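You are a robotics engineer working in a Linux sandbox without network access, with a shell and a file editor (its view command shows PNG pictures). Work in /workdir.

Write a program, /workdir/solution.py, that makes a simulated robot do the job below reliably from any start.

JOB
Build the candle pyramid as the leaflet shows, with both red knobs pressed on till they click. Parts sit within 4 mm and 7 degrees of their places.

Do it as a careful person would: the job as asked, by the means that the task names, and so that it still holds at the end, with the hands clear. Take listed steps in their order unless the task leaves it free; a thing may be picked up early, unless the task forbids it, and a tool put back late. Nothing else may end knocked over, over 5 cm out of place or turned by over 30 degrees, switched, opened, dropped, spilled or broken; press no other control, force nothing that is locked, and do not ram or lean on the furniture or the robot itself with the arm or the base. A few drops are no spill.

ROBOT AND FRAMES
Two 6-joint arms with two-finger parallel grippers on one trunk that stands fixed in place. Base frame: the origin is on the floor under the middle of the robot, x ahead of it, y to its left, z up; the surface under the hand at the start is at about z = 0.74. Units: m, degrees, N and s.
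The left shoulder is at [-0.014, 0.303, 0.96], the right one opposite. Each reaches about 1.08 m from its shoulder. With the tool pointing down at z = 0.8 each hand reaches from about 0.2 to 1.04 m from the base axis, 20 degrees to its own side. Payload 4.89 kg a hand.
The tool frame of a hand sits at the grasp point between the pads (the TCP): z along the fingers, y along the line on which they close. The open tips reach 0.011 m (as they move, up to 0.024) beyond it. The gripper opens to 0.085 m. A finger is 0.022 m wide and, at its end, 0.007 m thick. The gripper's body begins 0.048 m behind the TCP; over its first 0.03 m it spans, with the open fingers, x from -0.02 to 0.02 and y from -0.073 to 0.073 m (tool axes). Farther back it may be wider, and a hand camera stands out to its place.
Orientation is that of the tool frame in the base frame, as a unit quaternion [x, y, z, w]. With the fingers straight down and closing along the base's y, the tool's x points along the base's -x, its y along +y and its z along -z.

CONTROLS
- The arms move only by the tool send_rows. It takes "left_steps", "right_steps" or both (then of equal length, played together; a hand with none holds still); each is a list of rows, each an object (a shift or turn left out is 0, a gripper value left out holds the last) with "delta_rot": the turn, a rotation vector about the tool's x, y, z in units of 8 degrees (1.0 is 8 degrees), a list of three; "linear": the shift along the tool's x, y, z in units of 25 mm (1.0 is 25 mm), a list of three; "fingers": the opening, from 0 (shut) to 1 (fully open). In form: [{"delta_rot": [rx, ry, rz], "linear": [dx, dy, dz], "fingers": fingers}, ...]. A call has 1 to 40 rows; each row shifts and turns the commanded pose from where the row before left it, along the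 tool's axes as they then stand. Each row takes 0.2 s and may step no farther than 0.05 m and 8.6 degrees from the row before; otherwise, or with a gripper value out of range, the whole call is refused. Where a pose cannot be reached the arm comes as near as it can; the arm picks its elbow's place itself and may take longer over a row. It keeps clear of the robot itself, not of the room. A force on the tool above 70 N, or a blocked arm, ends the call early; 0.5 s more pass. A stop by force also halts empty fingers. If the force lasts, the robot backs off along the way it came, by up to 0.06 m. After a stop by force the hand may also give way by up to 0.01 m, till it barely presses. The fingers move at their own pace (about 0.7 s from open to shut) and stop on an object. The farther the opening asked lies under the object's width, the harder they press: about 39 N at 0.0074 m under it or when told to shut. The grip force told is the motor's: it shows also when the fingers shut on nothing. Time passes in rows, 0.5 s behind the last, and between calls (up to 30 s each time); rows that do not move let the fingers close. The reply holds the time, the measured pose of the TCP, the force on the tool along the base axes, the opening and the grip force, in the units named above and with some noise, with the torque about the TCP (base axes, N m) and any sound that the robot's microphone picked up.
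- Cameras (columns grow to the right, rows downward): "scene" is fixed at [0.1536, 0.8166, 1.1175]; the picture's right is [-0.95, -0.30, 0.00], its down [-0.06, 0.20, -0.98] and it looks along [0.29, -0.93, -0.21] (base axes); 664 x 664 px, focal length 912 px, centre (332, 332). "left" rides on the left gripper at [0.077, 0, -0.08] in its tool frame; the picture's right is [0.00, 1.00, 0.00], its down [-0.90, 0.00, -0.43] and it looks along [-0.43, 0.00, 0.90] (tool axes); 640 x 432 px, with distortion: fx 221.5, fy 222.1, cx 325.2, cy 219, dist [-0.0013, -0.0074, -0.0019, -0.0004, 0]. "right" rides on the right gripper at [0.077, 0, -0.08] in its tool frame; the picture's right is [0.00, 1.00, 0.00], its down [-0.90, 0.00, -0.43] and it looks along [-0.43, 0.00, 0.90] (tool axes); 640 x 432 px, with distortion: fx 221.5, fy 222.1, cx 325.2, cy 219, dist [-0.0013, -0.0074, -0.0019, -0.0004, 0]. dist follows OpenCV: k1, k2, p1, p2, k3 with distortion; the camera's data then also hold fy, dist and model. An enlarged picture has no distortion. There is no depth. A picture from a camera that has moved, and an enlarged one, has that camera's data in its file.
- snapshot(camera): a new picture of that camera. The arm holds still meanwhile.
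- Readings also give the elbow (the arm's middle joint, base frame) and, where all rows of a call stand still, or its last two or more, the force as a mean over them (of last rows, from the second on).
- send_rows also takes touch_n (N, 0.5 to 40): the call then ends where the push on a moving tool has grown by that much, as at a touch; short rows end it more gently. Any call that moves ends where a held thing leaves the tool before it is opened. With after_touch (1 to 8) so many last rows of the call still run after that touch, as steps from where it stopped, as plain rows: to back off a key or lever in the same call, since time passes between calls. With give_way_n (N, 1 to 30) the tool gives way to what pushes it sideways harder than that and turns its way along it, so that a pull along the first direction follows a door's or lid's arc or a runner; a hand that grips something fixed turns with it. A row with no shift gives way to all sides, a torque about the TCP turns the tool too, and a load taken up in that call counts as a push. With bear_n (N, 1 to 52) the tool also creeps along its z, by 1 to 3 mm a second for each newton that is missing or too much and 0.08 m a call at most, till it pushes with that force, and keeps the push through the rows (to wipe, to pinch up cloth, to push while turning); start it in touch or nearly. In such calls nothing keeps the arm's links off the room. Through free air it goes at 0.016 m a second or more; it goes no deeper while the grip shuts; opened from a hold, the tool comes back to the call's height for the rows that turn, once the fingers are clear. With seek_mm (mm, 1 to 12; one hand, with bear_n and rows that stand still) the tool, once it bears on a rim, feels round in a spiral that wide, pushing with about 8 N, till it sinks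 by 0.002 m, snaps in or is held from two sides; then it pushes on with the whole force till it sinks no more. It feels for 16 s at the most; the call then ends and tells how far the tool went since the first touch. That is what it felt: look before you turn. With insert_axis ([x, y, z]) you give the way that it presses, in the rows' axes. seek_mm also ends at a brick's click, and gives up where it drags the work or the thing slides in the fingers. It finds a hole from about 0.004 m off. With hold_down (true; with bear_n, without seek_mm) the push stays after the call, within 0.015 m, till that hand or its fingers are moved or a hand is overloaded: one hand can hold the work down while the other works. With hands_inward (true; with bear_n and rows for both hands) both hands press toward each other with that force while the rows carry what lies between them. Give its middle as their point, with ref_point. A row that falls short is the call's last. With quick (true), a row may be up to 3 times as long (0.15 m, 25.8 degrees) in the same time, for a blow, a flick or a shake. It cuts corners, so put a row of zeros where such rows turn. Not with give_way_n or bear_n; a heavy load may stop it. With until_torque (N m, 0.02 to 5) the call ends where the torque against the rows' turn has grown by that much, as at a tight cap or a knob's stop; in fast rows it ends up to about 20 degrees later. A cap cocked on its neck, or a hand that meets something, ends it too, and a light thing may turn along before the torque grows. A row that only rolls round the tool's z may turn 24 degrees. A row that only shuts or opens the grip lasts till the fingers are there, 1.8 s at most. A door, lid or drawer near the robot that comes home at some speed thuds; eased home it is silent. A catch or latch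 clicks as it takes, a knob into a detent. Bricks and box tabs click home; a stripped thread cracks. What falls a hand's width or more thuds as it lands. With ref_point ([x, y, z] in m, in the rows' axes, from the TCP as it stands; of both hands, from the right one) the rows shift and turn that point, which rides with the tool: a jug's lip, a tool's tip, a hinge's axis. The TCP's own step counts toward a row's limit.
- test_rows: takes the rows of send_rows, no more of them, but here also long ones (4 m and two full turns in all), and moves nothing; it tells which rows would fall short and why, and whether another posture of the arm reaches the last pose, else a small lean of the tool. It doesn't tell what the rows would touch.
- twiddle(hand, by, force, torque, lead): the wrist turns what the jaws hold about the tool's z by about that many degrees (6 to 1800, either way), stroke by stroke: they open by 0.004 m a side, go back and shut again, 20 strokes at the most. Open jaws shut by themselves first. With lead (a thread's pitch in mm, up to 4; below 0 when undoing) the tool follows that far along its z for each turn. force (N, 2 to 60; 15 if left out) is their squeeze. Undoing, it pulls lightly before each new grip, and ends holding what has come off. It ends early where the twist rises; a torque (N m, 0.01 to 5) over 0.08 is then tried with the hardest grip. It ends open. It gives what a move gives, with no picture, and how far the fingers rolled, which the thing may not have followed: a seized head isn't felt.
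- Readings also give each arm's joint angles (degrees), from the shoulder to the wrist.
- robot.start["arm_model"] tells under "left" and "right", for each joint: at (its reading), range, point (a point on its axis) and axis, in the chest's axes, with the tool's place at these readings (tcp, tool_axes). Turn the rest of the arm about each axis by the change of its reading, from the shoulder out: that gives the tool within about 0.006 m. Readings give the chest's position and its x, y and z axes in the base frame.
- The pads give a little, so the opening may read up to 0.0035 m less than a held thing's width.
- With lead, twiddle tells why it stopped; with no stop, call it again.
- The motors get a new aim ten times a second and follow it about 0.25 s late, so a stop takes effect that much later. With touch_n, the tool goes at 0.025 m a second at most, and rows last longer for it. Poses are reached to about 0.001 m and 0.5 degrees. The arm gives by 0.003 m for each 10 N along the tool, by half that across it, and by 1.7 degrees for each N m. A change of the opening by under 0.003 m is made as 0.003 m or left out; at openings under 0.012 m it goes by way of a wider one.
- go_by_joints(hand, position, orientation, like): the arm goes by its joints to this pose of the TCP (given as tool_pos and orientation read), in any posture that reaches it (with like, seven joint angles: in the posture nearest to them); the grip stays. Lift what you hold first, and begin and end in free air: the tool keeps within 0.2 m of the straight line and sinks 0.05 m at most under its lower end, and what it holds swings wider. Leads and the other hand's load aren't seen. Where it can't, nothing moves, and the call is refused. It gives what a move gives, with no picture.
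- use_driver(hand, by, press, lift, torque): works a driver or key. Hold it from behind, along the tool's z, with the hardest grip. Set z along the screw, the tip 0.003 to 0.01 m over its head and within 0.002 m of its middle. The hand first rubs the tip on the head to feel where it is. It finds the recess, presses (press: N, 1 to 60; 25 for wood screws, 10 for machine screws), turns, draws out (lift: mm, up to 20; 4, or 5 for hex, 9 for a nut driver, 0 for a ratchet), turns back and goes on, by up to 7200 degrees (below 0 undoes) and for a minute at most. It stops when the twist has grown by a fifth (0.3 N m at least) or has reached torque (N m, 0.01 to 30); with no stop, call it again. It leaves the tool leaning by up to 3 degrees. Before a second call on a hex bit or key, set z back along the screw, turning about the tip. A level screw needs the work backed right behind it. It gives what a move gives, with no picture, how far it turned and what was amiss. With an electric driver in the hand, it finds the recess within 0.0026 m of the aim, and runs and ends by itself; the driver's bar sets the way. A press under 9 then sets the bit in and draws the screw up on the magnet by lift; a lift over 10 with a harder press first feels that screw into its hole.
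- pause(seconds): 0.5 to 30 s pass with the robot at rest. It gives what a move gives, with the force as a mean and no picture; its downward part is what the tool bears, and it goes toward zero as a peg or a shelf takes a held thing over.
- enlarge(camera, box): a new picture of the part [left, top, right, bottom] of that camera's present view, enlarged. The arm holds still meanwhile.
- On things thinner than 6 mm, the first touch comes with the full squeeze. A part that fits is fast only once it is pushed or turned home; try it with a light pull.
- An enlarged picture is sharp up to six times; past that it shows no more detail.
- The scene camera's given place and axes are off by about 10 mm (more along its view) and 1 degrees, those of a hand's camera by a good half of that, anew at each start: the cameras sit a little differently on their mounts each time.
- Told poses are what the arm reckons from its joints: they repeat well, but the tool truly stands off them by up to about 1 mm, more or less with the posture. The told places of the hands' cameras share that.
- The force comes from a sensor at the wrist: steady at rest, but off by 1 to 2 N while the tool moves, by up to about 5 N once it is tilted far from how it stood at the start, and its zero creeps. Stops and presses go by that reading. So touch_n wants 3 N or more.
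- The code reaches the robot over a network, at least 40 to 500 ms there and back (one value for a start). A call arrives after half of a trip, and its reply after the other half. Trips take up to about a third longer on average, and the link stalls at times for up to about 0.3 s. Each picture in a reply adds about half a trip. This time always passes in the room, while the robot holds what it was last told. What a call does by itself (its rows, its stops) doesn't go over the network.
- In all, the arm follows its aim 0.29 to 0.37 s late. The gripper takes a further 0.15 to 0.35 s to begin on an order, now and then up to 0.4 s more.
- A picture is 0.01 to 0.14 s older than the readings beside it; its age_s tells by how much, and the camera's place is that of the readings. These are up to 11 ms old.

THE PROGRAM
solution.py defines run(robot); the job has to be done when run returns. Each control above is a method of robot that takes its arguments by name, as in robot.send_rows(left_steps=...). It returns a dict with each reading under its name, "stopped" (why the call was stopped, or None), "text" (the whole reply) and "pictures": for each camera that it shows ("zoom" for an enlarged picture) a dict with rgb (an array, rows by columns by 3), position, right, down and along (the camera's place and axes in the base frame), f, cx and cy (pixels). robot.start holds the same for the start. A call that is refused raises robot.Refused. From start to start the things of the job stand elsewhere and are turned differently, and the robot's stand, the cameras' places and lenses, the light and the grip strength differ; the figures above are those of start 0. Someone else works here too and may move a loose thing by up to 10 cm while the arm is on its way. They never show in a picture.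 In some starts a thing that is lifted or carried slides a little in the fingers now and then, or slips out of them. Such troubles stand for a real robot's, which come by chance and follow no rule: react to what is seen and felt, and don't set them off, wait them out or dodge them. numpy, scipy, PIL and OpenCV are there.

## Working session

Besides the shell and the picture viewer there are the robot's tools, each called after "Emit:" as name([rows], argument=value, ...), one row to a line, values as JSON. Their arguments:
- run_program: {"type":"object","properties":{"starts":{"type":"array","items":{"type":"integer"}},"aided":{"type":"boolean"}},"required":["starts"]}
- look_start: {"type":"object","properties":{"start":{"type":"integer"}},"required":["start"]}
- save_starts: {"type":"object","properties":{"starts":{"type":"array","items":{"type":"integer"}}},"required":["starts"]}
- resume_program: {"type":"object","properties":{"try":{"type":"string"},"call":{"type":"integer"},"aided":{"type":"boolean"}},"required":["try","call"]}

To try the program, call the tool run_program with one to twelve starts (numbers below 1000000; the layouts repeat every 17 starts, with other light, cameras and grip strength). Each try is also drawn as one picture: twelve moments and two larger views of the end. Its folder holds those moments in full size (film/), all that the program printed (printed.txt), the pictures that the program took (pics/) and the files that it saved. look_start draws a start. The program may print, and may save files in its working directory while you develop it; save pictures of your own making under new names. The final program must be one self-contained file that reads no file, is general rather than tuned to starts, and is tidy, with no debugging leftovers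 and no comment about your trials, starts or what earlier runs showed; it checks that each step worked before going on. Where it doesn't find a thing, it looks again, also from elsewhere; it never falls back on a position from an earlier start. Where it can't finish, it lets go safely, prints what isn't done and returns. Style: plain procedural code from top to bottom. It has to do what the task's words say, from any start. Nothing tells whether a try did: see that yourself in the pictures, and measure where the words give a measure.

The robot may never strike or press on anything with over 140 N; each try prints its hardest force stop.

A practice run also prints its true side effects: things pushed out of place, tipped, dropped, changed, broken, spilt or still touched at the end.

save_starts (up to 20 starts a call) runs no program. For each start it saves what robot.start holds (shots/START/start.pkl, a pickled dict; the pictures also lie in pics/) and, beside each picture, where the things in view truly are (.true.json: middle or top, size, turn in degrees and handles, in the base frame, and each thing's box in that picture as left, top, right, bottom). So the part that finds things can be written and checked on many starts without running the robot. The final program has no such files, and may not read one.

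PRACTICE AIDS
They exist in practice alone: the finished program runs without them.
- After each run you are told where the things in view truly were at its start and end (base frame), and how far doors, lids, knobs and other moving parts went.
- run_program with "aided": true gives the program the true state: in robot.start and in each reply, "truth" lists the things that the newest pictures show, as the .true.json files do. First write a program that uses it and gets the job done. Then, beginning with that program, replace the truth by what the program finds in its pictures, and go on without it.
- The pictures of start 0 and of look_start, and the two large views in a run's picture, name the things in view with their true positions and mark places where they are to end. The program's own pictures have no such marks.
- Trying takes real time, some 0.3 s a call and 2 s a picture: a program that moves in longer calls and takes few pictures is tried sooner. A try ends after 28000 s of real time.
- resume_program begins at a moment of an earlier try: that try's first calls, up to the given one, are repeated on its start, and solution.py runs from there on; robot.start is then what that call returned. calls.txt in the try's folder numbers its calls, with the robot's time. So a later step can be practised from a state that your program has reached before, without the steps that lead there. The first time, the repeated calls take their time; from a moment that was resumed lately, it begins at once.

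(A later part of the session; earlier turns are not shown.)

```bash
cd /workdir/dev && cat e_find.py h_work.py
```

```text
# ---------------------------------------------------------------- finding things by their colours

CELL = 0.0025


def tints(image):
    """Log brightness, red over green, and green over blue."""
    r, g, b = cv2.split(np.log(image))
    return cv2.merge([(r + g + b) / 3, r - g, g - b])


def learn_table_colour(hand, views):
    """Takes the table's colour in this hand's camera from a ring round the base."""
    ring = carry(world['base'], np.vstack([circle(0, 0, -20, r, 60)[:, :3] for r in (112, 120, 128)]) * MM)
    seen = [sample(tints(view['image']), project(view, ring)[None])[0, in_sight(view, ring)] for view in views]
    table_colour[hand] = np.median(np.vstack(seen), 0)
    for view in views:
        view.pop('colours', None)


def sifted(view, sought=None):
    """A view for finding loose parts: all known ones are left out but the turntable, on which others may lie."""
    known = [part for part in parts if part is not sought and not ('seat' in part and part['kind'] == 'turntable')]
    return {**{key: value for key, value in view.items() if key != 'colours'}, 'near': depth_map(view, known)}


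def colours(view):
    """For each pixel how much it is of each of the colours and near an edge, and last whether nothing known hides it."""
    if 'colours' not in view:
        tint = tints(view['image'])
        light, red, yellow = cv2.split(tint - table_colour[view['hand']])
        slope = np.hypot(*(np.linalg.norm(cv2.Sobel(tint, -1, *way, ksize=5) * [1, 2, 1.5], axis=2) for way in ((1, 0), (0, 1)))) / 128

        def over(value, low, high):
            return np.clip((value - low) / (high - low), 0, 1)
        free = np.uint8(view['near'] > 1)
        if 'leaflet' in world:
            sheet = carry(world['leaflet'], SKIN['leaflet'])
            sheet = project(view, sheet[carry(inv(view['camera']), sheet)[:, 2] > 0.02]) / 4
            if len(sheet):
                cv2.fillConvexPoly(free, cv2.convexHull(np.int32(sheet)), 0)
        free = cv2.erode(free, np.ones((3, 3), np.uint8))
        free = cv2.resize(free, None, fx=4, fy=4)[:light.shape[0], :light.shape[1]]
        layers = [over(red - yellow, 0.2, 0.5) * over(red, 0.25, 0.45),
                  over(red, -0.15, -0.35) * over(yellow, -0.2, -0.05),
                  over(red, 0.08, 0.15) * over(yellow, 0.08, 0.17) * over(red - yellow, 0.3, 0.15),
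                  over(red + yellow, -0.04, -0.12) * over(red, -0.25, -0.15) * over(light, -0.75, -0.45),
                  over(light, -0.6, -1.0) * over(abs(red + 0.08), 0.3, 0.2) * over(yellow, 0.05, -0.05),
                  over(yellow, 0.04, 0.1) * over(red, 0.15, 0.1) * over(red, -0.1, -0.02) * over(yellow, 0.45, 0.35),
                  over(yellow - red, 0.3, 0.5) * over(red, -0.15, -0.05),
                  over(abs(red), 0.07, 0.04) * over(abs(yellow), 0.08, 0.05) * over(abs(light), 0.9, 0.6),
                  cv2.dilate(over(slope, 0.022, 0.05), np.ones((5, 5), np.uint8)), np.ones_like(red)]
        view['colours'] = cv2.merge([np.float32(layer * free) for layer in layers])
    return view['colours']


def atlas(views, centre, half):
    """A square of the table, on which level slices through the views are drawn as they are needed."""
    return dict(views=views, corner=np.subtract(centre[:2], half), size=int(2 * half / CELL), slices={})


def level_slice(chart, z):
    """The colours that the views show, on average, at each point of the chart at this height."""
    level = round(z / 0.004)
    if level not in chart['slices']:
        total = np.zeros((chart['size'], chart['size'], 10), np.float32)
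        for view in chart['views']:
            back = inv(view['camera'])
            lens = np.array([[view['f'], 0, view['centre'][0]], [0, view['f'], view['centre'][1]], [0, 0, 1]])
            plane = lens @ np.column_stack([back[:3, 1] * CELL, back[:3, 0] * CELL, carry(back, [*chart['corner'], level * 0.004])])
            steps = np.arange(chart['size'])
            depth = np.float32(plane[2, 2] + plane[2, 0] * steps + plane[2, 1] * steps[:, None])
            seen = cv2.warpPerspective(colours(view), plane, total.shape[:2], flags=cv2.INTER_LINEAR | cv2.WARP_INVERSE_MAP)
            total += seen * (depth > 0.05)[..., None]
        chart['slices'][level] = np.uint8(255 * total[..., :-1] / (total[..., -1:] + 0.1 * len(chart['views']))).transpose(2, 0, 1).copy()
    return chart['slices'][level]


def marks(points, colour, weight):
    """Points (mm) of a pattern that should have a colour, or with a weight below zero should not."""
    return [(*point[:3], colour, weight / len(points)) for point in points]


def match(chart, pattern, attitudes, allowed=None, count=1):
    """The best places for a pattern of marks in any of the attitudes, as (score, pose), best first."""
    pattern, size = np.array(pattern), chart['size']
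    best, which = np.zeros((size, size), np.float32), np.zeros((size, size), int)
    for k, attitude in enumerate(attitudes):
        score = np.zeros((size, size), np.float32)
        for point, (colour, weight) in zip(carry(attitude, pattern[:, :3] * MM), pattern[:, 3:]):
            i, j = np.round(point[:2] / CELL).astype(int)
            layer = level_slice(chart, max(point[2], TABLE))[int(colour), max(i, 0):size + min(i, 0), max(j, 0):size + min(j, 0)]
            score[max(-i, 0):size - max(i, 0), max(-j, 0):size - max(j, 0)] += np.float32(weight / 255) * layer
        if allowed is not None:
            score *= allowed[k]
        which[score > best] = k
        best = np.maximum(best, score)
    found = []
    for _ in range(count):
        i, j = np.unravel_index(best.argmax(), best.shape)
        found.append((float(best[i, j]), shifted(attitudes[which[i, j]], [*(chart['corner'] + CELL * np.array([i, j])), 0])))
        cv2.circle(best, (int(j), int(i)), 8, 0, -1)
    return found


def covered(chart, things, margin=0.0):
    """The cells of the chart that lie under these things."""
    mask = np.zeros((chart['size'], chart['size']), np.uint8)
    for thing in things:
        cells = (carry(thing['pose'], SKIN[thing['kind']])[:, :2] - chart['corner']) / CELL
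        cv2.fillConvexPoly(mask, cv2.convexHull(np.int32(cells[:, ::-1] + 0.5)), 1)
    return cv2.dilate(mask, disc(margin)) > 0


def disc(radius):
    return cv2.getStructuringElement(cv2.MORPH_ELLIPSE, (2 * round(radius / CELL) + 1,) * 2)


def brightness(views, pose, holes, z):
    """How bright the views are where a thing at this pose has its holes."""
    points = carry(pose, np.array([(x + dx, y + dy, z) for x, y in holes for dx, dy, _ in regular(4, 1.5, 0)]) * MM)
    seen = np.vstack([sample(view['image'], project(view, points)[None])[0, in_sight(view, points)] for view in views])
    return seen.mean() if len(seen) else np.inf


def hollowness(views, pose):
    """How much darker than its rim the clearer of the holes of a turntable at this pose is."""
    def contrast(x, y):
        rim = [brightness(views, pose, [(x + dx, y + dy)], 19) for dx, dy, _ in regular(5, 8, 0)]
        return 1 - brightness(views, pose, [(x, y)], 19) / min(rim) if np.isfinite(rim).sum() > 3 else 0
    return max(contrast(x, y) for x, y in NICHES)


def find_base(views):
    """The base's pose as these views show it, or None."""
    chart = atlas(views, [0.6, 0], 0.6)
    rim = regular(8, 82, 0, 22.5)
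    rough = marks(rim + regular(4, 62, 0, 90), ORANGE, 1) + marks(regular(16, 118, -20), ORANGE, -1)
    score, pose = match(chart, rough, [frame(BASE * Z)])[0]
    if score < 0.25:
        return None
    cups = [(x + dx, y + dy, 1) for x, y in CUPS for dx, dy, _ in regular(4, 11, 0)]
    pattern = marks(cups, BRASS, 1) + marks([(0, 72, 0), (0, -72, 0), (82, 0, 0), (-82, 0, 0)], ORANGE, 0.3)
    score, pose = match(atlas(views, pose[:3, 3], 0.12), pattern, [frame(BASE * Z, turn(Z, a)) for a in range(0, 90, 3)])[0]
    off = heading(pose[:3, 0]) - heading(world.get('base', pose)[:3, 0])
    starts = [spun(pose, wrap(off, 90) - off)] if built('turntable') else [spun(pose, wrap(off + a, 180) - off) for a in (0, 90)]
    shifts = np.outer((0, -0.011, 0.011) if len(views) == 1 else 0, unit(pose[:3, 3] - views[0]['camera'][:3, 3]))
    fits = [[fit(dict(kind='base', pose=shifted(start, shift)), views, (3, 3, 3, 0.3, 0.3, 1.5)) for shift in shifts] for start in starts]
    pose, share = min(map(best_fit, fits), key=lambda result: brightness(views, result[0], POSTS, 0))
    log('  find base', score, share, pose[:3, 3], heading(pose[:3, 0]))
    return pose if share > 0.3 else None


def find_boards(views):
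    """Finds the two peg boards. They stand side by side along the wall, which tells where that is."""
    chart = atlas(views, world['base'][:3, 3], 0.55)
    for kind, (a, b) in PLATE.items():
        pattern = marks(lines(rectangle(a - 8, b - 8, 0), 6), PALE, 1) + marks(lines(rectangle(a + 10, b + 10, -10), 6), PALE, -1)
        score, pose = match(chart, pattern, [frame(BOARD * Z, turn(Z, a)) for a in range(0, 180, 3)])[0]
        pose, share = fit(dict(kind=kind, pose=pose), views, (3, 3, 0, 0, 0, 1.5))
        log(kind, score, share)
        if score > 0.3 and share > 0.4:
            world[kind] = pose
    if all(kind in world for kind in PLATE):
        a, b = (world[kind][:3, 3] for kind in PLATE)
        world['back'] = frame((a + b) / 2, turn(Z, heading(a + b) + wrap(heading(a - b) + 90 - heading(a + b), 180)))


def find_leaflet(views):
    """Finds the leaflet, which stands before the wall; its printed parts are left out of all later searches."""
    middle, up, across = world['base'][:3, 3], unit(LEAFLET[3] - LEAFLET[0]), np.linspace(-190, 190, 7)
    rim = [y * Y + 10 * up for y in across] + [y * Y + h * up for y in (-195, 195) for h in (50, 90, 130)]
    beside = [(-14, y, 0) for y in across] + [y * Y + h * up for y in (-228, 228) for h in (10, 50, 90)]
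    ahead = heading(world['back'][:3, 0] if 'back' in world else middle)
    attitudes = [frame(TABLE * Z, turn(Z, ahead + a)) for a in range(-45, 46, 3)]
    score, pose = match(atlas(views, middle, 0.55), marks(rim, WHITE, 1) + marks(beside, WHITE, -1), attitudes)[0]
    log('leaflet', score)
    if score > 0.5:
        world['leaflet'] = fit(dict(kind='leaflet', pose=pose), views, (4, 4, 0, 0, 1, 1.5))[0]
    for view in views:
        view.pop('colours', None)


def spine(*heights):
    return [z * Z for z in heights]


def rings(radius, *heights):
    return [point for z in heights for point in regular(4 if radius < 30 else 12, radius, z, 45)]


COUNT = {'turntable': 1, 'beam': 1, 'candle': 4, 'knob': 2, 'wheel': 1, 'spindle': 1, 'pillar': 2, 'tree': 1, 'snowman': 1}
SUNK = {'turntable': 10, 'candle': 11, 'pillar': 10, 'spindle': 11, 'tree': 7, 'snowman': 7}
FIGURES, RODS = ('tree', 'snowman'), ('candle', 'pillar', 'spindle')
PERIOD = {'turntable': 180, 'beam': 180, 'wheel': 36}
RESTS = {'tree': [(99, 15), (60, 20)], 'snowman': [(99, 15), (60, 20)], 'candle': [(90, 10)], 'pillar': [(90, 5)],
         'spindle': [(90, 3)], 'turntable': [(13, 45)], 'beam': [(0, 4)], 'knob': [(0, 360)], 'wheel': [(0, 360)]}
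PATTERN = {
    'turntable': marks(rings(42, 19), WHITE, 0.7) + marks(spine(25, 32), ORANGE, 0.3) + marks(rings(62, 19), WHITE, -0.7),
    'beam': marks([(x, y, 9) for x in (-80, -50, -20, 20, 50, 80) for y in (-7, 7)], GREEN, 1)
    + marks([(x, y, 6) for x in (-70, 0, 70) for y in (-22, 22)] + [(-95, 0, 6), (95, 0, 6)], GREEN, -1),
    'wheel': marks(rings(6, 20, 28, 36), ORANGE, 0.7) + marks(rings(60, 10), PALE, 0.3) + marks(rings(32, 15) + spine(70, 80, 90), ORANGE, -0.7),
    'candle': marks(rings(3, 16, 30, 42, 54), RED, 1) + marks(rings(16, 20, 45), RED, -0.7),
    'knob': marks(rings(7, 6, 14), RED, 1) + marks(rings(20, 9), RED, -0.5) + marks(spine(44, 52), RED, -0.7),
    'pillar': marks(rings(5, 20, 45, 65, 85, 105), ORANGE, 1) + marks(rings(19, 30, 70, 100), ORANGE, -1),
    'spindle': marks(spine(*range(16, 140, 12)), ORANGE, 1) + marks(rings(10, 30, 70, 110), ORANGE, -1),
    'tree': marks(rings(7, 17) + rings(4, 31) + spine(38, 44), GREEN, 0.75) + marks(spine(4, 8), ORANGE, 0.25)
    + marks(rings(21, 18) + rings(15, 44) + spine(-4, 2, 64), GREEN, -0.5),
    'snowman': marks(rings(6, 17) + spine(24, 37), WHITE, 0.6) + marks(spine(47, 50), BLACK, 0.25) + marks(spine(3, 5), ORANGE, 0.15)
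    + marks(rings(21, 18) + rings(17, 38) + spine(-4, 50, 62), WHITE, -0.7)}

# A rod that lies on the base has its colour, so it is told by its edges too.
FALLEN = {kind: marks(spine(*heights), ORANGE, 0.5) + marks([(0, y, z) for z in heights for y in (-radius, radius)], EDGE, 0.7)
          + marks([(0, y, z) for z in heights for y in calm], EDGE, -0.45)
          for kind, radius, calm, heights in (('pillar', 9, (-17, 0, 17), range(14, 110, 9)), ('spindle', 3, (-11, 11), range(6, 140, 9)))}


def resting(kind, slant, ground):
    """A part's pose when its axis is so far off the vertical, its middle over the origin and its lowest point on the ground."""
    pose = frame(axes=turn(Y, slant)) @ frame(-middle_of(kind))
    return raised(pose, ground - carry(pose, SKIN[kind])[:, 2].min())


def attitudes_of(kind):
    """The ways in which a part usually stands or lies, each with the height of the ground."""
    found = [(frame((BOARD - SUNK[kind] * MM) * Z), BOARD)] if kind in SUNK else []
    for ground, (slant, step) in itertools.product((TABLE, BOARD), RESTS[kind]):
        pose = resting(kind, slant, ground)
        found += [(frame(axes=turn(Z, a)) @ pose, ground) for a in range(0, 360, step)]
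    return found


def middle_of(kind):
    return SKIN[kind][:, 2].max() / 2 * Z


def sway(kind, slack):
    """The turn about its middle that moves a part's ends by one and a half times the slack (mm)."""
    return np.degrees(1.5 * slack * MM / np.linalg.norm(SKIN[kind] - middle_of(kind), axis=1).max())


def loose_part(kind, pose):
    """A record of a part; its floor is the height under which it is hidden in a hole."""
    return dict(kind=kind, pose=pose, floor=(pose[2, 3] + SUNK[kind] * MM) * (tilt(pose) < 8) if kind in SUNK else 0)


def slabs():
    return [dict(kind=kind, pose=world[kind]) for kind in ('base', *PLATE) if kind in world]


def table_top(chart):
    """The cells of the chart that are on the table: the outline round all bare wood that adjoins the slabs."""
    wood = cv2.morphologyEx(np.uint8(level_slice(chart, TABLE)[BARE] > 150), cv2.MORPH_OPEN, disc(0.008))
    labels = cv2.connectedComponents(wood | covered(chart, slabs(), 0.025))[1]
    cells = np.argwhere(np.isin(labels, labels[covered(chart, slabs())]))
    top = cv2.dilate(cv2.fillConvexPoly(0 * wood, cv2.convexHull(np.int32(cells[:, ::-1])), 1), disc(0.01)) > 0
    spots = chart['corner'] + CELL * np.argwhere(top)
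    top[top] = headroom(np.column_stack([spots, np.full(len(spots), TABLE)]), np.zeros(len(spots))) > 0
    return top


def round_cloth(chart, margin):
    """The cells of the chart on or near a patch of green that is too wide for a part."""
    green = np.uint8(level_slice(chart, TABLE + 0.008)[GREEN] > 130) & ~covered(chart, parts, 0.003)
    return cv2.dilate(cv2.morphologyEx(green, cv2.MORPH_OPEN, disc(0.018)), disc(margin))


def find_loose(chart, kind, count):
    """Up to so many parts of a kind, at places that no known part takes up."""
    taken = [part for part in parts if not part.get('hand') and ('seat' not in part or kind in ('wheel', 'pillar', 'spindle'))]
    free, high = table_top(chart) & ~covered(chart, taken, 0.005), covered(chart, slabs())
    if kind in ('wheel', 'pillar', 'spindle'):
        free &= ~covered(chart, slabs()[:1])
    trust = free * 0.6 ** sum((covered(chart, [part]) for part in mistaken if part['kind'] == kind), round_cloth(chart, 0.04) * 0.8)
    masks = {TABLE: trust * ~high, BOARD: trust * cv2.dilate(np.uint8(high), disc(0.005))}
    attitudes, grounds = zip(*attitudes_of(kind))
    found = match(chart, PATTERN[kind], attitudes, [masks[ground] for ground in grounds], count + 2)
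    log('  found', kind, [(round(score, 2), carry(pose, middle_of(kind)).round(3).tolist(), round(tilt(pose))) for score, pose in found])
    found = [(score, loose_part(kind, pose)) for score, pose in found if score > 0.22]
    if len(found) > count > 0 and found[count][0] > found[count - 1][0] - 0.15:
        found.sort(key=lambda result: -result[0] - refit(result[1], chart['views'], 3)[1])
        log('  ranked', [round(score, 2) for score, _ in found])
    return [part for _, part in found[:count]]


def find_cloth(chart):
    """Points all through the room that a green cloth may take up."""
    region, points = round_cloth(chart, 0.025) & ~covered(chart, parts, 0.003), []
    for z in np.arange(TABLE + 0.004, 0.88, 0.008):
        layers = level_slice(chart, z).astype(int)
        cells = 2 * np.argwhere((region & (layers[GREEN] > 60) & (layers[GREEN] + layers[WHITE] > 170))[::2, ::2])
        points.append(np.column_stack([chart['corner'] + CELL * cells, np.full(len(cells), z)]))
    return np.vstack(points)


def refit(part, views, slack):
    """A part's pose from views of it, and the share of its outline found; it may be some slack (mm) off."""
    kind, lean, spin = part['kind'], sway(part['kind'], slack), 4 * (part['kind'] in PERIOD)

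    def fitted(start):
        thing = dict(part, pose=start)
        free = fit(thing, views, (slack, slack, slack, lean, lean, spin), start @ frame(middle_of(kind)))
        level = fit(thing, views, (slack, slack, 0.7, 1, 1, spin)) if tilt(start) < 8 else free
        return level if level[1] > free[1] - 0.08 else free
    (pose, share), starts = fitted(part['pose']), []
    if kind == 'wheel':
        starts = [spun(part['pose'], a) for a in (9, 18, -9)]
    elif kind in RODS and tilt(pose) <= 20:
        starts = [pose @ frame(shift * MM * Z) for shift in (-3, -1.5, 1.5, 3)]
    elif kind in RODS and share > 0.3:
        ends = pose, pose @ frame(2 * middle_of(kind), turn(X, 180))
        starts = [end @ frame(shift * MM * Z) for end in ends[:1 if kind == 'spindle' else 2] for shift in range(-24, 25, 8)]
    elif kind == 'turntable' and len(built(*FIGURES)) < 2:
        clear, angle = max((hollowness(views, spun(pose, a)), a) for a in range(-90, 90, 2))
        log('   holes', clear, angle)
        if clear > 0.3:
            return fitted(spun(pose, angle))
    return best_fit([(pose, share), *map(fitted, starts)])


def borne(kind, pose, things):
    """Tells whether a part at this pose touches the table or these points on both sides of its middle."""
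    skin = carry(pose, SKIN[kind][::3])
    touching = skin[(skin[:, 2] < TABLE + 0.005) | (things.query(skin, distance_upper_bound=0.006)[0] < 1)]
    along = (touching - carry(pose, middle_of(kind))) @ unit(pose[:3, 2] * [1, 1, 0])
    return (along < 0.012).any() and (along > -0.012).any()


def find_near(part, views, reach=0.035):
    """Searches close views for a part in any attitude; gives a new record of it and the share of its outline found."""
    kind, step = part['kind'], min(15, int(2 * sway(part['kind'], 4)))
    size = np.linalg.norm(SKIN[kind] - middle_of(kind), axis=1).max()
    chart = atlas([sifted(view, part) for view in views], carry(part['pose'], middle_of(kind)), size + reach)
    groups = [[pose for pose, _ in attitudes_of(kind) if (tilt(pose) < 1) == upright] for upright in (True, False)]
    highest = 0.17 if kind in (*PERIOD, 'knob') and built('pillar') else 0.06
    for slant in range(0, 45 if kind in PERIOD else 91 if kind in FALLEN else 181, step):
        poses = [resting(kind, slant, TABLE + height) for height in np.arange(0.002, highest, 0.008)]
        groups.append([frame(axes=turn(Z, a)) @ pose for pose in poses for a in range(0, 360, step // 2 if kind in FALLEN else step)])
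    found = [result for group in groups if group for result in
             (match(chart, FALLEN[kind], group, count=2) if kind in FALLEN and tilt(group[0]) > 35 else match(chart, PATTERN[kind], group))]
    poses = [pose for score, pose in found if score > max(0.15, 0.75 * max(result[0] for result in found))]
    if kind == 'knob' and poses:
        middle = np.median([carry(pose, middle_of(kind)) for pose in poses], 0)
        poses += [frame(middle, turn(Z, a) @ turn(Y, slant)) @ frame(-middle_of(kind)) for slant in (54, 85, 116, 157) for a in range(0, 360, 24)]
    fits = [refit(loose_part(kind, pose), views, 3) for pose in poses]
    shown = [np.mean([in_sight(view, carry(pose, SKIN[kind][::9])) for view in views]) for pose, _ in fits]
    things = obstacles(part, cloth=True)
    fits = [(pose, share * min(1, seen / 0.4) * (1 if borne(kind, pose, things) else 0.6)) for (pose, share), seen in zip(fits, shown)]
    log('   near', round(max(r[0] for r in found), 2), sorted([(round(float(s), 2), round(tilt(p))) for p, s in fits])[::-1][:5])
    pose, share = best_fit([(part['pose'], 0), *fits])
    return loose_part(kind, pose), share


def find_stray(kind, views):
    """A part of this kind that has fallen onto the base, or None."""
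    part, share = find_near(loose_part(kind, world['base']), views, 0.1)
    log('  stray', kind, share, part['pose'][:3, 3], tilt(part['pose']))
    return part if share > 0.55 and all(apart(part['pose'], known['pose']) > 0.01 for known in mistaken) else None


def find_all(views, close):
    """Takes stock of the furnishings and of all parts that are not yet built in, from views of the table and of the base."""
    if 'leaflet' not in world:
        find_leaflet(views)
    find_boards(views)
    chart = atlas(views, world['base'][:3, 3], 0.55)
    for kind, count in COUNT.items():
        found, share = find_loose(chart, kind, count - len(built(kind))), 1
        for part in found:
            pose, share = refit(part, views, 2.5)
            if kind in FIGURES and share < 0.5:
                part.update(find_near(part, views)[0])
            elif tilt(part['pose']) < 8:
                part['pose'] = pose
        log('  last', kind, share)
        if close and (share < 0.5 or len(found + built(kind)) < count):
            stray = find_stray(kind, close)
            found = found[:count - len(built(kind)) - 1] + [stray] if stray else found
        parts.extend(found)
    world['cloth'] = find_cloth(chart)
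    bare = (level_slice(chart, TABLE)[BARE] > 100) & table_top(chart)
    bare = cv2.morphologyEx(np.uint8(bare | covered(chart, slabs() + parts, 0.02)), cv2.MORPH_CLOSE, disc(0.01))
    world['table'] = chart['corner'] + 4 * CELL * np.argwhere(cv2.erode(bare, disc(0.045), borderValue=0)[::4, ::4])


# ---------------------------------------------------------------- measuring from close by

def look_round(robot, hand, near, thing, focus, margin=0.012):
    """Two enlarged pictures of these points of a thing, from either side of a tool pose."""
    tree, balls = obstacles(cloth=True), laden_balls(hand, reading[hand]['width'])
    across = unit(near[:3, 1] * [1, 1, 0])
    ahead, views = np.cross(Z, across), []
    for side in (1, -1):
        best = -1, None
        for forth, aside, up in itertools.product((0, 0.05, -0.05, 0.11, -0.11), (0.04, 0.015), (0, 0.04, 0.09)):
            shift = forth * ahead + side * aside * across + up * Z
            tool = within_reach(hand, shifted(near, shift))
            steepness = 90 - angle_between((tool @ CAMERA)[:3, 3] - focus.mean(0), Z)
            rating = min(steepness, 45) / 60 + 4 * aside - 1.5 * np.linalg.norm(shift)
            if rating + 1 > best[0] and reachable(hand, tool, -0.003) and gaps(hand, tool, balls, tree).min() > 0.008:
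                best = max(best, (rating + foreseen(hand, tool, focus, thing), tool), key=lambda option: option[0])
        if best[1] is not None and fly_to_any(robot, hand, best[1:]):
            views.append(look(robot, hand, focus, thing, margin))
    return views


def lookout(hand, part):
    """A tool pose from which the camera has a part before it, with the fingers above all that stands near."""
    middle = carry(part['pose'], middle_of(part['kind']))
    tops = [carry(thing['pose'], SKIN[thing['kind']])[:, 2].max() for thing in parts if apart(thing['pose'], part['pose']) < 0.15]
    yaw, height = heading(middle - shoulder[hand]) - 9 * SIDE[hand], max(tops + [middle[2]]) + 0.045
    poses = [frame([*(middle - (0.03 + 0.003 * lean) * toward(yaw))[:2], height], pointing(yaw, lean)) for lean in (0, 15, 30, -15, 45)]
    return next((pose for pose in poses if reachable(hand, pose, 0.005)), within_reach(hand, poses[2]))


def bare_points(part, low=-1.0):
    """Some points of a part's surface that are not down in a hole, from a height along its axis upward."""
    points = carry(part['pose'], SKIN[part['kind']][SKIN[part['kind']][:, 2] > low][::5])
    return points[points[:, 2] > part.get('floor', 0)]


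def inspect(robot, hand, near, part, slack):
    """Looks at a part from two sides, and round about if it has moved, and updates its pose; tells whether it is there."""
    views = look_round(robot, hand, near, part, bare_points(part), 0.008 + 2 * slack * MM)
    pose, share = refit(part, views, slack)
    found = dict(pose=pose)
    log('  inspect', part['kind'], [v['n'] for v in views], 'share', share, 'moved', (pose - part['pose'])[:3, 3] / MM, 'at', pose[:3, 3], 'tilt', tilt(pose))
    if share < 0.55:
        views = look_round(robot, hand, raised(near, 0.03), part, bare_points(part), 0.045)
        pose, share = best_fit([(pose, share), refit(part, views, slack + 2)])
        found = dict(pose=pose)
        if part['kind'] != 'turntable' or 'seat' not in part:
            found, share = max((found, share), find_near(part, views), key=lambda result: result[1] + 0.12 * (result[0] is found))
        log('  again', part['kind'], [v['n'] for v in views], 'share', share, 'moved', (found['pose'] - part['pose'])[:3, 3] / MM, 'tilt', tilt(found['pose']))
    if share > 0.4:
        part.update(found)
    return share > 0.4


def measure_base(robot, hand, near, spot):
    base = dict(kind='base', pose=world['base'])
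    points = carry(base['pose'], outline('base', 1000 * Z)[:, :3] * MM)
    views = look_round(robot, hand, near, base, points[np.linalg.norm(points - spot, axis=1) < (0.11 if apart(frame(spot), base['pose']) < 0.03 else 0.07)])
    pose, share = fit(base, views, (2, 2, 1, 0.15, 0.15, 1))
    log('  base', [v['n'] for v in views], 'share', share, 'moved', (pose - base['pose'])[:3, 3] / MM, heading(pose[:3, 0]) - heading(base['pose'][:3, 0]), tilt(pose))
    if share < 0.4:
        raise Trouble('the base is not where it was')
    move_base(pose)


def measure_top(robot, hand, near, rod):
    """The middle of the upper end of a pillar or the spindle."""
    top = 2 * middle_of(rod['kind'])
    views = look_round(robot, hand, near, rod, bare_points(rod, top[2] - 0.045))
    lean = 2 if rod['kind'] == 'spindle' else 0.7
    pose, share = fit(rod, views, (1, 1, 0.7, lean, lean, 0))
    log('  top', rod['kind'], [v['n'] for v in views], 'share', share, 'moved', (carry(pose, top) - carry(rod['pose'], top)) / MM, 'tilt', tilt(pose))
    if share < 0.3:
        raise Trouble(f"the {rod['kind']} is not where it was")
    rod['pose'] = pose
    return carry(pose, top)


def measure_grip(robot, hand, part):
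    """Looks how the part lies in the fingers."""
    kind = part['kind']
    views = [look(robot, hand, carry(part['pose'], SKIN[kind]), part)]
    part['pose'] = views[0]['tool'] @ part['grip']
    pads = carry(inv(part['grip']), (finger_reach(part['width']) - 0.009) * Z)
    anchor = spun(part['pose'], heading(part['grip'][1, :3]) - 90) @ frame(pads * Z)
    spin = 1 if kind in ('turntable', 'wheel') else 0.1 if kind == 'beam' else 0
    starts = [dict(part, pose=part['pose'] @ frame(shift * MM * Z)) for shift in ((0, -1.5, 1.5, -3, 3) if kind in RODS else (0,))]
    pose, share = best_fit([fit(start, views, (0.4, 0.4, 0.7, 0.5, 1, 2 * spin), anchor) for start in starts])
    for slack in ((3, 0.4, 4, 2.5, 6, 7 * spin), (5, 0.5, 9, 3, 14, 12 * spin)):
        loose = fit(part, views, slack, anchor)
        log('   grip', views[0]['n'], share, loose[1])
        if loose[1] > share + 0.04:
            pose, share = loose
        if share > 0.6:
            break
    if share < 0.45 or reading[hand]['width'] < part['width'] - 0.005:
        views = [look(robot, hand, carry(part['pose'], SKIN[kind]), part, 0.035)]
        slides = [frame(axes=turn(Y, angle)) for angle in range(-75, 76, 15)] + [frame(-drop * Z) for drop in (0.012, 0.024, 0.036)]
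        starts = [dict(part, pose=anchor @ slide @ inv(anchor) @ part['pose']) for slide in slides]
        pose, share = best_fit([(pose, share + 0.1)] + [fit(start, views, (5, 0.5, 9, 3, 14, 12 * spin), anchor) for start in starts])
        share -= 0.1 * (share < 0.55)
    log('  grip', views[0]['n'], 'share', share, 'shift', (inv(anchor) @ pose @ inv(part['pose']) @ anchor)[:3, 3] / MM, 'foot', (pose - part['pose'])[:3, 3] / MM, 'turn', Rotation.from_matrix((inv(anchor) @ pose @ inv(part['pose']) @ anchor)[:3, :3]).as_rotvec(degrees=True))
    if share > 0.35:
        part.update(pose=pose, grip=inv(views[0]['tool']) @ pose)
    return share > 0.35
```

```bash
cd /workdir/dev && cat i_hands.py
```

```text
# ---------------------------------------------------------------- taking and placing

def seize(robot, part, plan):
    """Comes down round a part and shuts the fingers on it."""
    hand, kind = plan['hand'], part['kind']
    fly(robot, hand, raised(plan['pick'], plan['rise']), width=plan['width'] + SPREAD)
    touched = go(robot, hand, plan['pick'], step=0.005, rest=1, touch_n=6)
    short = (reading[hand]['pose'] - plan['pick'])[2, 3]
    if touched: log('  down', touched, (reading[hand]['pose'] - plan['pick'])[:3, 3] / MM, reading[hand]['force'])
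    if short < 0.003 or not touched:
        settle(robot, hand, raised(plan['pick'], max(0, short + 0.0005) if touched else 0))
        offset = carry(inv(reading[hand]['pose']), plan['pick'][:3, 3]) * [1, 0, 1]
        width = set_fingers(robot, hand, 0)
        log('  shut', width / MM, reading[hand]['force'], (reading[hand]['pose'] - plan['pick'])[:3, 3] / MM)
        if abs(width - plan['width']) < max(0.003, 0.11 * plan['width']):
            part.update(hand=hand, grip=shifted(plan['grip'], offset), width=plan['width'], turned=plan['turned'], floor=0, came_from=part['pose'])
            return
        set_fingers(robot, hand, plan['width'] + SPREAD)
    raise Trouble(f'the fingers did not get round the {kind}')


def push(hand, idle):
    """How hard the tool presses down; idle is what the force read in free air."""
    return reading[hand]['force'][2] - idle


def hover(robot, part, seat, depth):
    """Holds a part still just over a seat so deep; gives what the upward force reads in free air."""
    hand, goal = part['hand'], seat @ inv(part['grip'])
    go(robot, hand, raised(goal, max(depth + 0.003, (command[hand] - goal)[2, 3])), step=0.02)
    settle(robot, hand, raised(goal, depth + 0.003))
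    return push(hand, 0)


def lower(robot, part, seat, idle):
    """Brings the held part down toward a seat till it touches; tells how far short of it it ended."""
    touched = go(robot, part['hand'], raised(seat @ inv(part['grip']), -0.003), step=0.002, rest=2, touch_n=7)
    log('  lower', (part['pose'] - seat)[:3, 3] / MM, reading[part['hand']]['force'], touched, heard())
    unload(robot, part['hand'], idle)
    return (part['pose'] - seat)[2, 3]


def twist_ends(part, seat, most):
    """How far, up to so many degrees, there is room to turn the held part either way in its seat."""
    hand, tree = part['hand'], obstacles()
    balls = hand_balls(round(reading[hand]['width'], 3))

    def roomy(angle):
        tool = raised(spun(seat, angle) @ inv(part['grip']), 0.002)
        return reachable(hand, tool, -0.003) and gaps(hand, tool, balls, tree).min() > 0.001
    return [next((angle for angle in sign * np.arange(most, 0, -4) if roomy(angle)), 0) for sign in (1, -1)]


def twist(robot, part, seat, start, end):
    """Moves the held part from one height and turn over its seat to another; tells how far short of the seat it ends."""
    poses = [spun(raised(seat, height), angle) @ inv(part['grip']) for height, angle in np.linspace(start, end, 4)[1:]]
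    send(robot, part['hand'], poses, rest=1)
    return (part['pose'] - seat)[2, 3]


def dip(robot, part, seat, depth, idle):
    """Works a figure's peg into its hole till its foot barely touches the turntable, and tells whether it does.

    The turntable tips if it is borne on, and a figure that is jolted or dropped may jump out of its hole.
    """
    hand, ends, step, jams = part['hand'], twist_ends(part, seat, 8), 0.001, 0
    state = (command[hand] @ part['grip'] - seat)[2, 3], 0
    for angle in ends * 14:
        start, state = state, (state[0] - step, angle)
        short = twist(robot, part, seat, start, state)
        touching = push(hand, idle) > 1.8
        twists.append((round(short / MM, 1), round(push(hand, idle), 1), truly()))
        step, jams = 0 if touching else min(short, 0.0006 if abs(short - depth) < 0.002 else 0.0011), jams + touching
        if jams > 3 or short < (0.0015 if touching else 0.0005):
            break
    log('  dip', (part['pose'] - seat)[:3, 3] / MM, ' '.join(':'.join(map(str, t)) for t in twists)); twists.clear()
    for angle in ends * 2 * int(short > 0.0028):
        start, state = state, (state[0] + 0.0012, angle)
        twist(robot, part, seat, start, state)
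    return short <= 0.0028


def twist_in(robot, part, seat, depth, idle):
    """Works the held part down into a snug seat with a twist to and fro, so that it cannot stick and jolt the figures."""
    states = zip(np.arange(depth + 0.003, -0.007, -0.0012), itertools.chain([0], itertools.cycle(twist_ends(part, seat, 12))))
    for start, end in itertools.pairwise(states):
        short = twist(robot, part, seat, start, end)
        twists.append((round(short / MM), round(push(part['hand'], idle))))
        if push(part['hand'], idle) > (13 if 0.0012 < short < depth - 0.0012 else 5):
            break
    log('  twist', (part['pose'] - seat)[:3, 3] / MM, ' '.join(f'{a}:{b}' for a, b in twists), twist_ends(part, seat, 12)); twists.clear()
    unload(robot, part['hand'], idle)


def unload(robot, hand, idle):
    """Draws the tool up slowly till it no longer presses."""
    for _ in range(5):
        if push(hand, idle) < 2.5:
            break
        go(robot, hand, raised(command[hand], push(hand, idle) * 0.0003), step=0.002, rest=2)


def press(robot, hand, way, force):
    """Pushes down a little at a time, till the tool has gone this far, bears with this force or something clicks."""
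    idle, end = push(hand, 0), reading[hand]['pose'][2, 3] - way
    for _ in range(24):
        if push(hand, idle) > force or reading[hand]['pose'][2, 3] + push(hand, idle) * 0.0001 < end or clicked():
            break
        go(robot, hand, raised(command[hand], -0.002), step=0.001, rest=2, touch_n=25)
    log('   pressed', push(hand, idle), (reading[hand]['pose'][2, 3] - end) / MM, reading[hand]['force'][:2], sounds)
    unload(robot, hand, idle)


def clicked():
    return any('snap' in sound or 'click' in sound for sound in sounds)


def insert(robot, part, seat, depth):
    """Puts the held part into a seat, feeling round for the hole if it lands on the rim; tells whether it went in."""
    hand, kind = part['hand'], part['kind']
    on_turntable = kind in FIGURES and apart(seat, world['base']) < 0.05
    ahead = unit(((seat - world['base'])[:3, 3] if on_turntable else np.cross(Z, command[hand][:3, 1])) * [1, 1, 0])
    sounds.clear()
    for forth, aside in ((0, 0), (1.5, 0), (-1.5, 0), (0, 1.5), (0, -1.5), (3, 0), (-3, 0)):
        # The turntable slides away from a peg that comes down on the inner rim of a hole, but tips under one on the outer.
        aim = shifted(seat, ((forth - 0.3 * on_turntable) * ahead + aside * np.cross(ahead, Z)) * MM)
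        idle = hover(robot, part, aim, depth)
        if on_turntable:
            if dip(robot, part, aim, depth, idle):
                return True
        elif kind in ('candle', 'pillar') and depth:
            twist_in(robot, part, aim, depth, idle)
        else:
            short = lower(robot, part, aim, idle)
            if kind in TIGHT and 0.0022 < short < depth - 0.0015:
                press(robot, hand, short, 28)
        if not on_turntable and (part['pose'] - aim)[2, 3] < max(depth - 0.003, 0.003):
            return True
        go(robot, hand, raised(command[hand], 0.006), step=0.002)
        if not measure_grip(robot, hand, part):
            break
    return False


def let_go(robot, part):
    """Opens the fingers and draws them up clear of the part. The tree, which jumps easily, first settles between them."""
    hand = part.pop('hand')
    if part['kind'] == 'tree' and tilt(part['pose']) < 8:
        set_fingers(robot, hand, reading[hand]['width'] + 0.001)
    set_fingers(robot, hand, max(part['width'], reading[hand]['width']) + SPREAD)
    go(robot, hand, within_reach(hand, raised(command[hand], rise_for(part, command[hand]))), step=0.01)


def set_down(robot, part, rests):
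    """Puts the held part down outside the pyramid, in the first of these poses that there is a way to."""
    hand, kind = part['hand'], part['kind']
    for rest in rests:
        depth = SUNK[kind] * MM if kind in SUNK and tilt(rest) < 8 else 0
        if fly_to_any(robot, hand, [within_reach(hand, raised(rest @ inv(part['grip']), depth + 0.025))]):
            break
    else:
        raise Trouble(f'there is no way to put the {kind} down')
    measure_grip(robot, hand, part)
    if not insert(robot, part, rest, depth):
        lower(robot, part, rest, hover(robot, part, rest, depth))
    let_go(robot, part)
    part.update(loose_part(kind, part['pose']), relaid=part.get('relaid', 0) + 1)


def put_back(robot, part):
    """Puts the held part back where it came from, or else on a clear spot of the table."""
    tree, cloth = obstacles(), cKDTree(world['cloth'])
    rests = [part['came_from']] + [spun(rest, a) for rest in resting_places(part) for a in range(0, 360, 30)]
    rests = (rest for rest in rests if placing_risk(part, rest, 0, 0.005, tree, cloth) < np.inf)
    set_down(robot, part, itertools.chain(itertools.islice(rests, 12), [part['came_from']]))


def push_home(robot, hand, part):
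    """Presses on the top of a seated part with the shut finger tips."""
    top, tree, balls = carry(part['pose'], (TIGHT[part['kind']] * MM + 0.008) * Z), obstacles(part), hand_balls(0.0)
    yaw = heading(top - shoulder[hand])
    poses = [frame(top, pointing(yaw, lean, roll)) @ frame(-finger_reach(0) * Z) for lean in (0, 10, 20, 30) for roll in range(-150, 151, 30)]
    poses = [pose for pose in poses if reachable(hand, pose) and gaps(hand, raised(pose, -0.016), balls, tree).min() > 0.002]
    if not poses:
        raise Trouble(f"there is no room to press the {part['kind']} home")
    above = min(poses, key=lambda pose: posture_change(hand, pose) + 10 * angle_between(pose[:3, 2], -Z))
    set_fingers(robot, hand, 0)
    fly(robot, hand, raised(above, 0.02))
    settle(robot, hand, above)
    sounds.clear()
    go(robot, hand, raised(above, -0.012), step=0.002, rest=1, touch_n=5)
    log('   tips', (reading[hand]['pose'] - above)[:3, 3] / MM, sounds)
    press(robot, hand, 0.012, 52 if part['kind'] == 'knob' else 42)
    part.update(pressed=part['pressed'] + 1, clicked=part['clicked'] or clicked())
    go(robot, hand, raised(above, 0.02), step=0.01)
    set_fingers(robot, hand, 0.06)


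def nudge(robot, part):
    """Pushes a part that lies where the fingers cannot get round it a little way into the open."""
    plan = choose_nudge(part)
    if not plan:
        raise Trouble(f"the {part['kind']} cannot be got at")
    hand, first, stroke, shift = plan
    log('nudge', part['kind'], hand, first[:3, 3], first[:3, 2], stroke / MM)
    make_room(robot, hand)
    set_fingers(robot, hand, 0)
    fly(robot, hand, raised(first, 0.04))
    if go(robot, hand, first, step=0.005, rest=1, touch_n=6):
        go(robot, hand, raised(command[hand], 0.002), step=0.002)
    go(robot, hand, shifted(command[hand], stroke), step=0.003, rest=1, touch_n=8)
    log('  nudged', (command[hand] - first)[:3, 3] / MM, reading[hand]['force'])
    part['pose'] = shifted(part['pose'], shift + ((command[hand] - first)[:3, 3] - stroke) * [1, 1, 0])
    go(robot, hand, raised(shifted(command[hand], -0.004 * unit(stroke)), 0.04), step=0.005)


def retreat(robot, hand):
    """Draws a hand straight up out of the work; a load is kept low."""
    command[hand] = reading[hand]['pose']
    if not held(hand) and reading[hand]['width'] > 0.003 and reading[hand]['squeeze'] > 8:
        set_fingers(robot, hand, reading[hand]['width'] + 0.012)
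    above = [raised(command[hand], rise) for rise in np.arange(0.02 if held(hand) else 0.98 - command[hand][2, 3], 0, -0.02)]
    above = [pose for pose in above if apart(off_wall(hand, pose), within_reach(hand, pose)) < 0.005]
    if above:
        go(robot, hand, within_reach(hand, above[0]), step=0.005, touch_n=20)
    if not held(hand) and abs(reading[hand]['width'] - 0.06) > 0.01:
        set_fingers(robot, hand, 0.06)


def free_hand(robot, hand):
    """Takes a hand out of the work, and puts down what it holds."""
    retreat(robot, hand)
    if held(hand):
        put_back(robot, held(hand))
        retreat(robot, hand)
```

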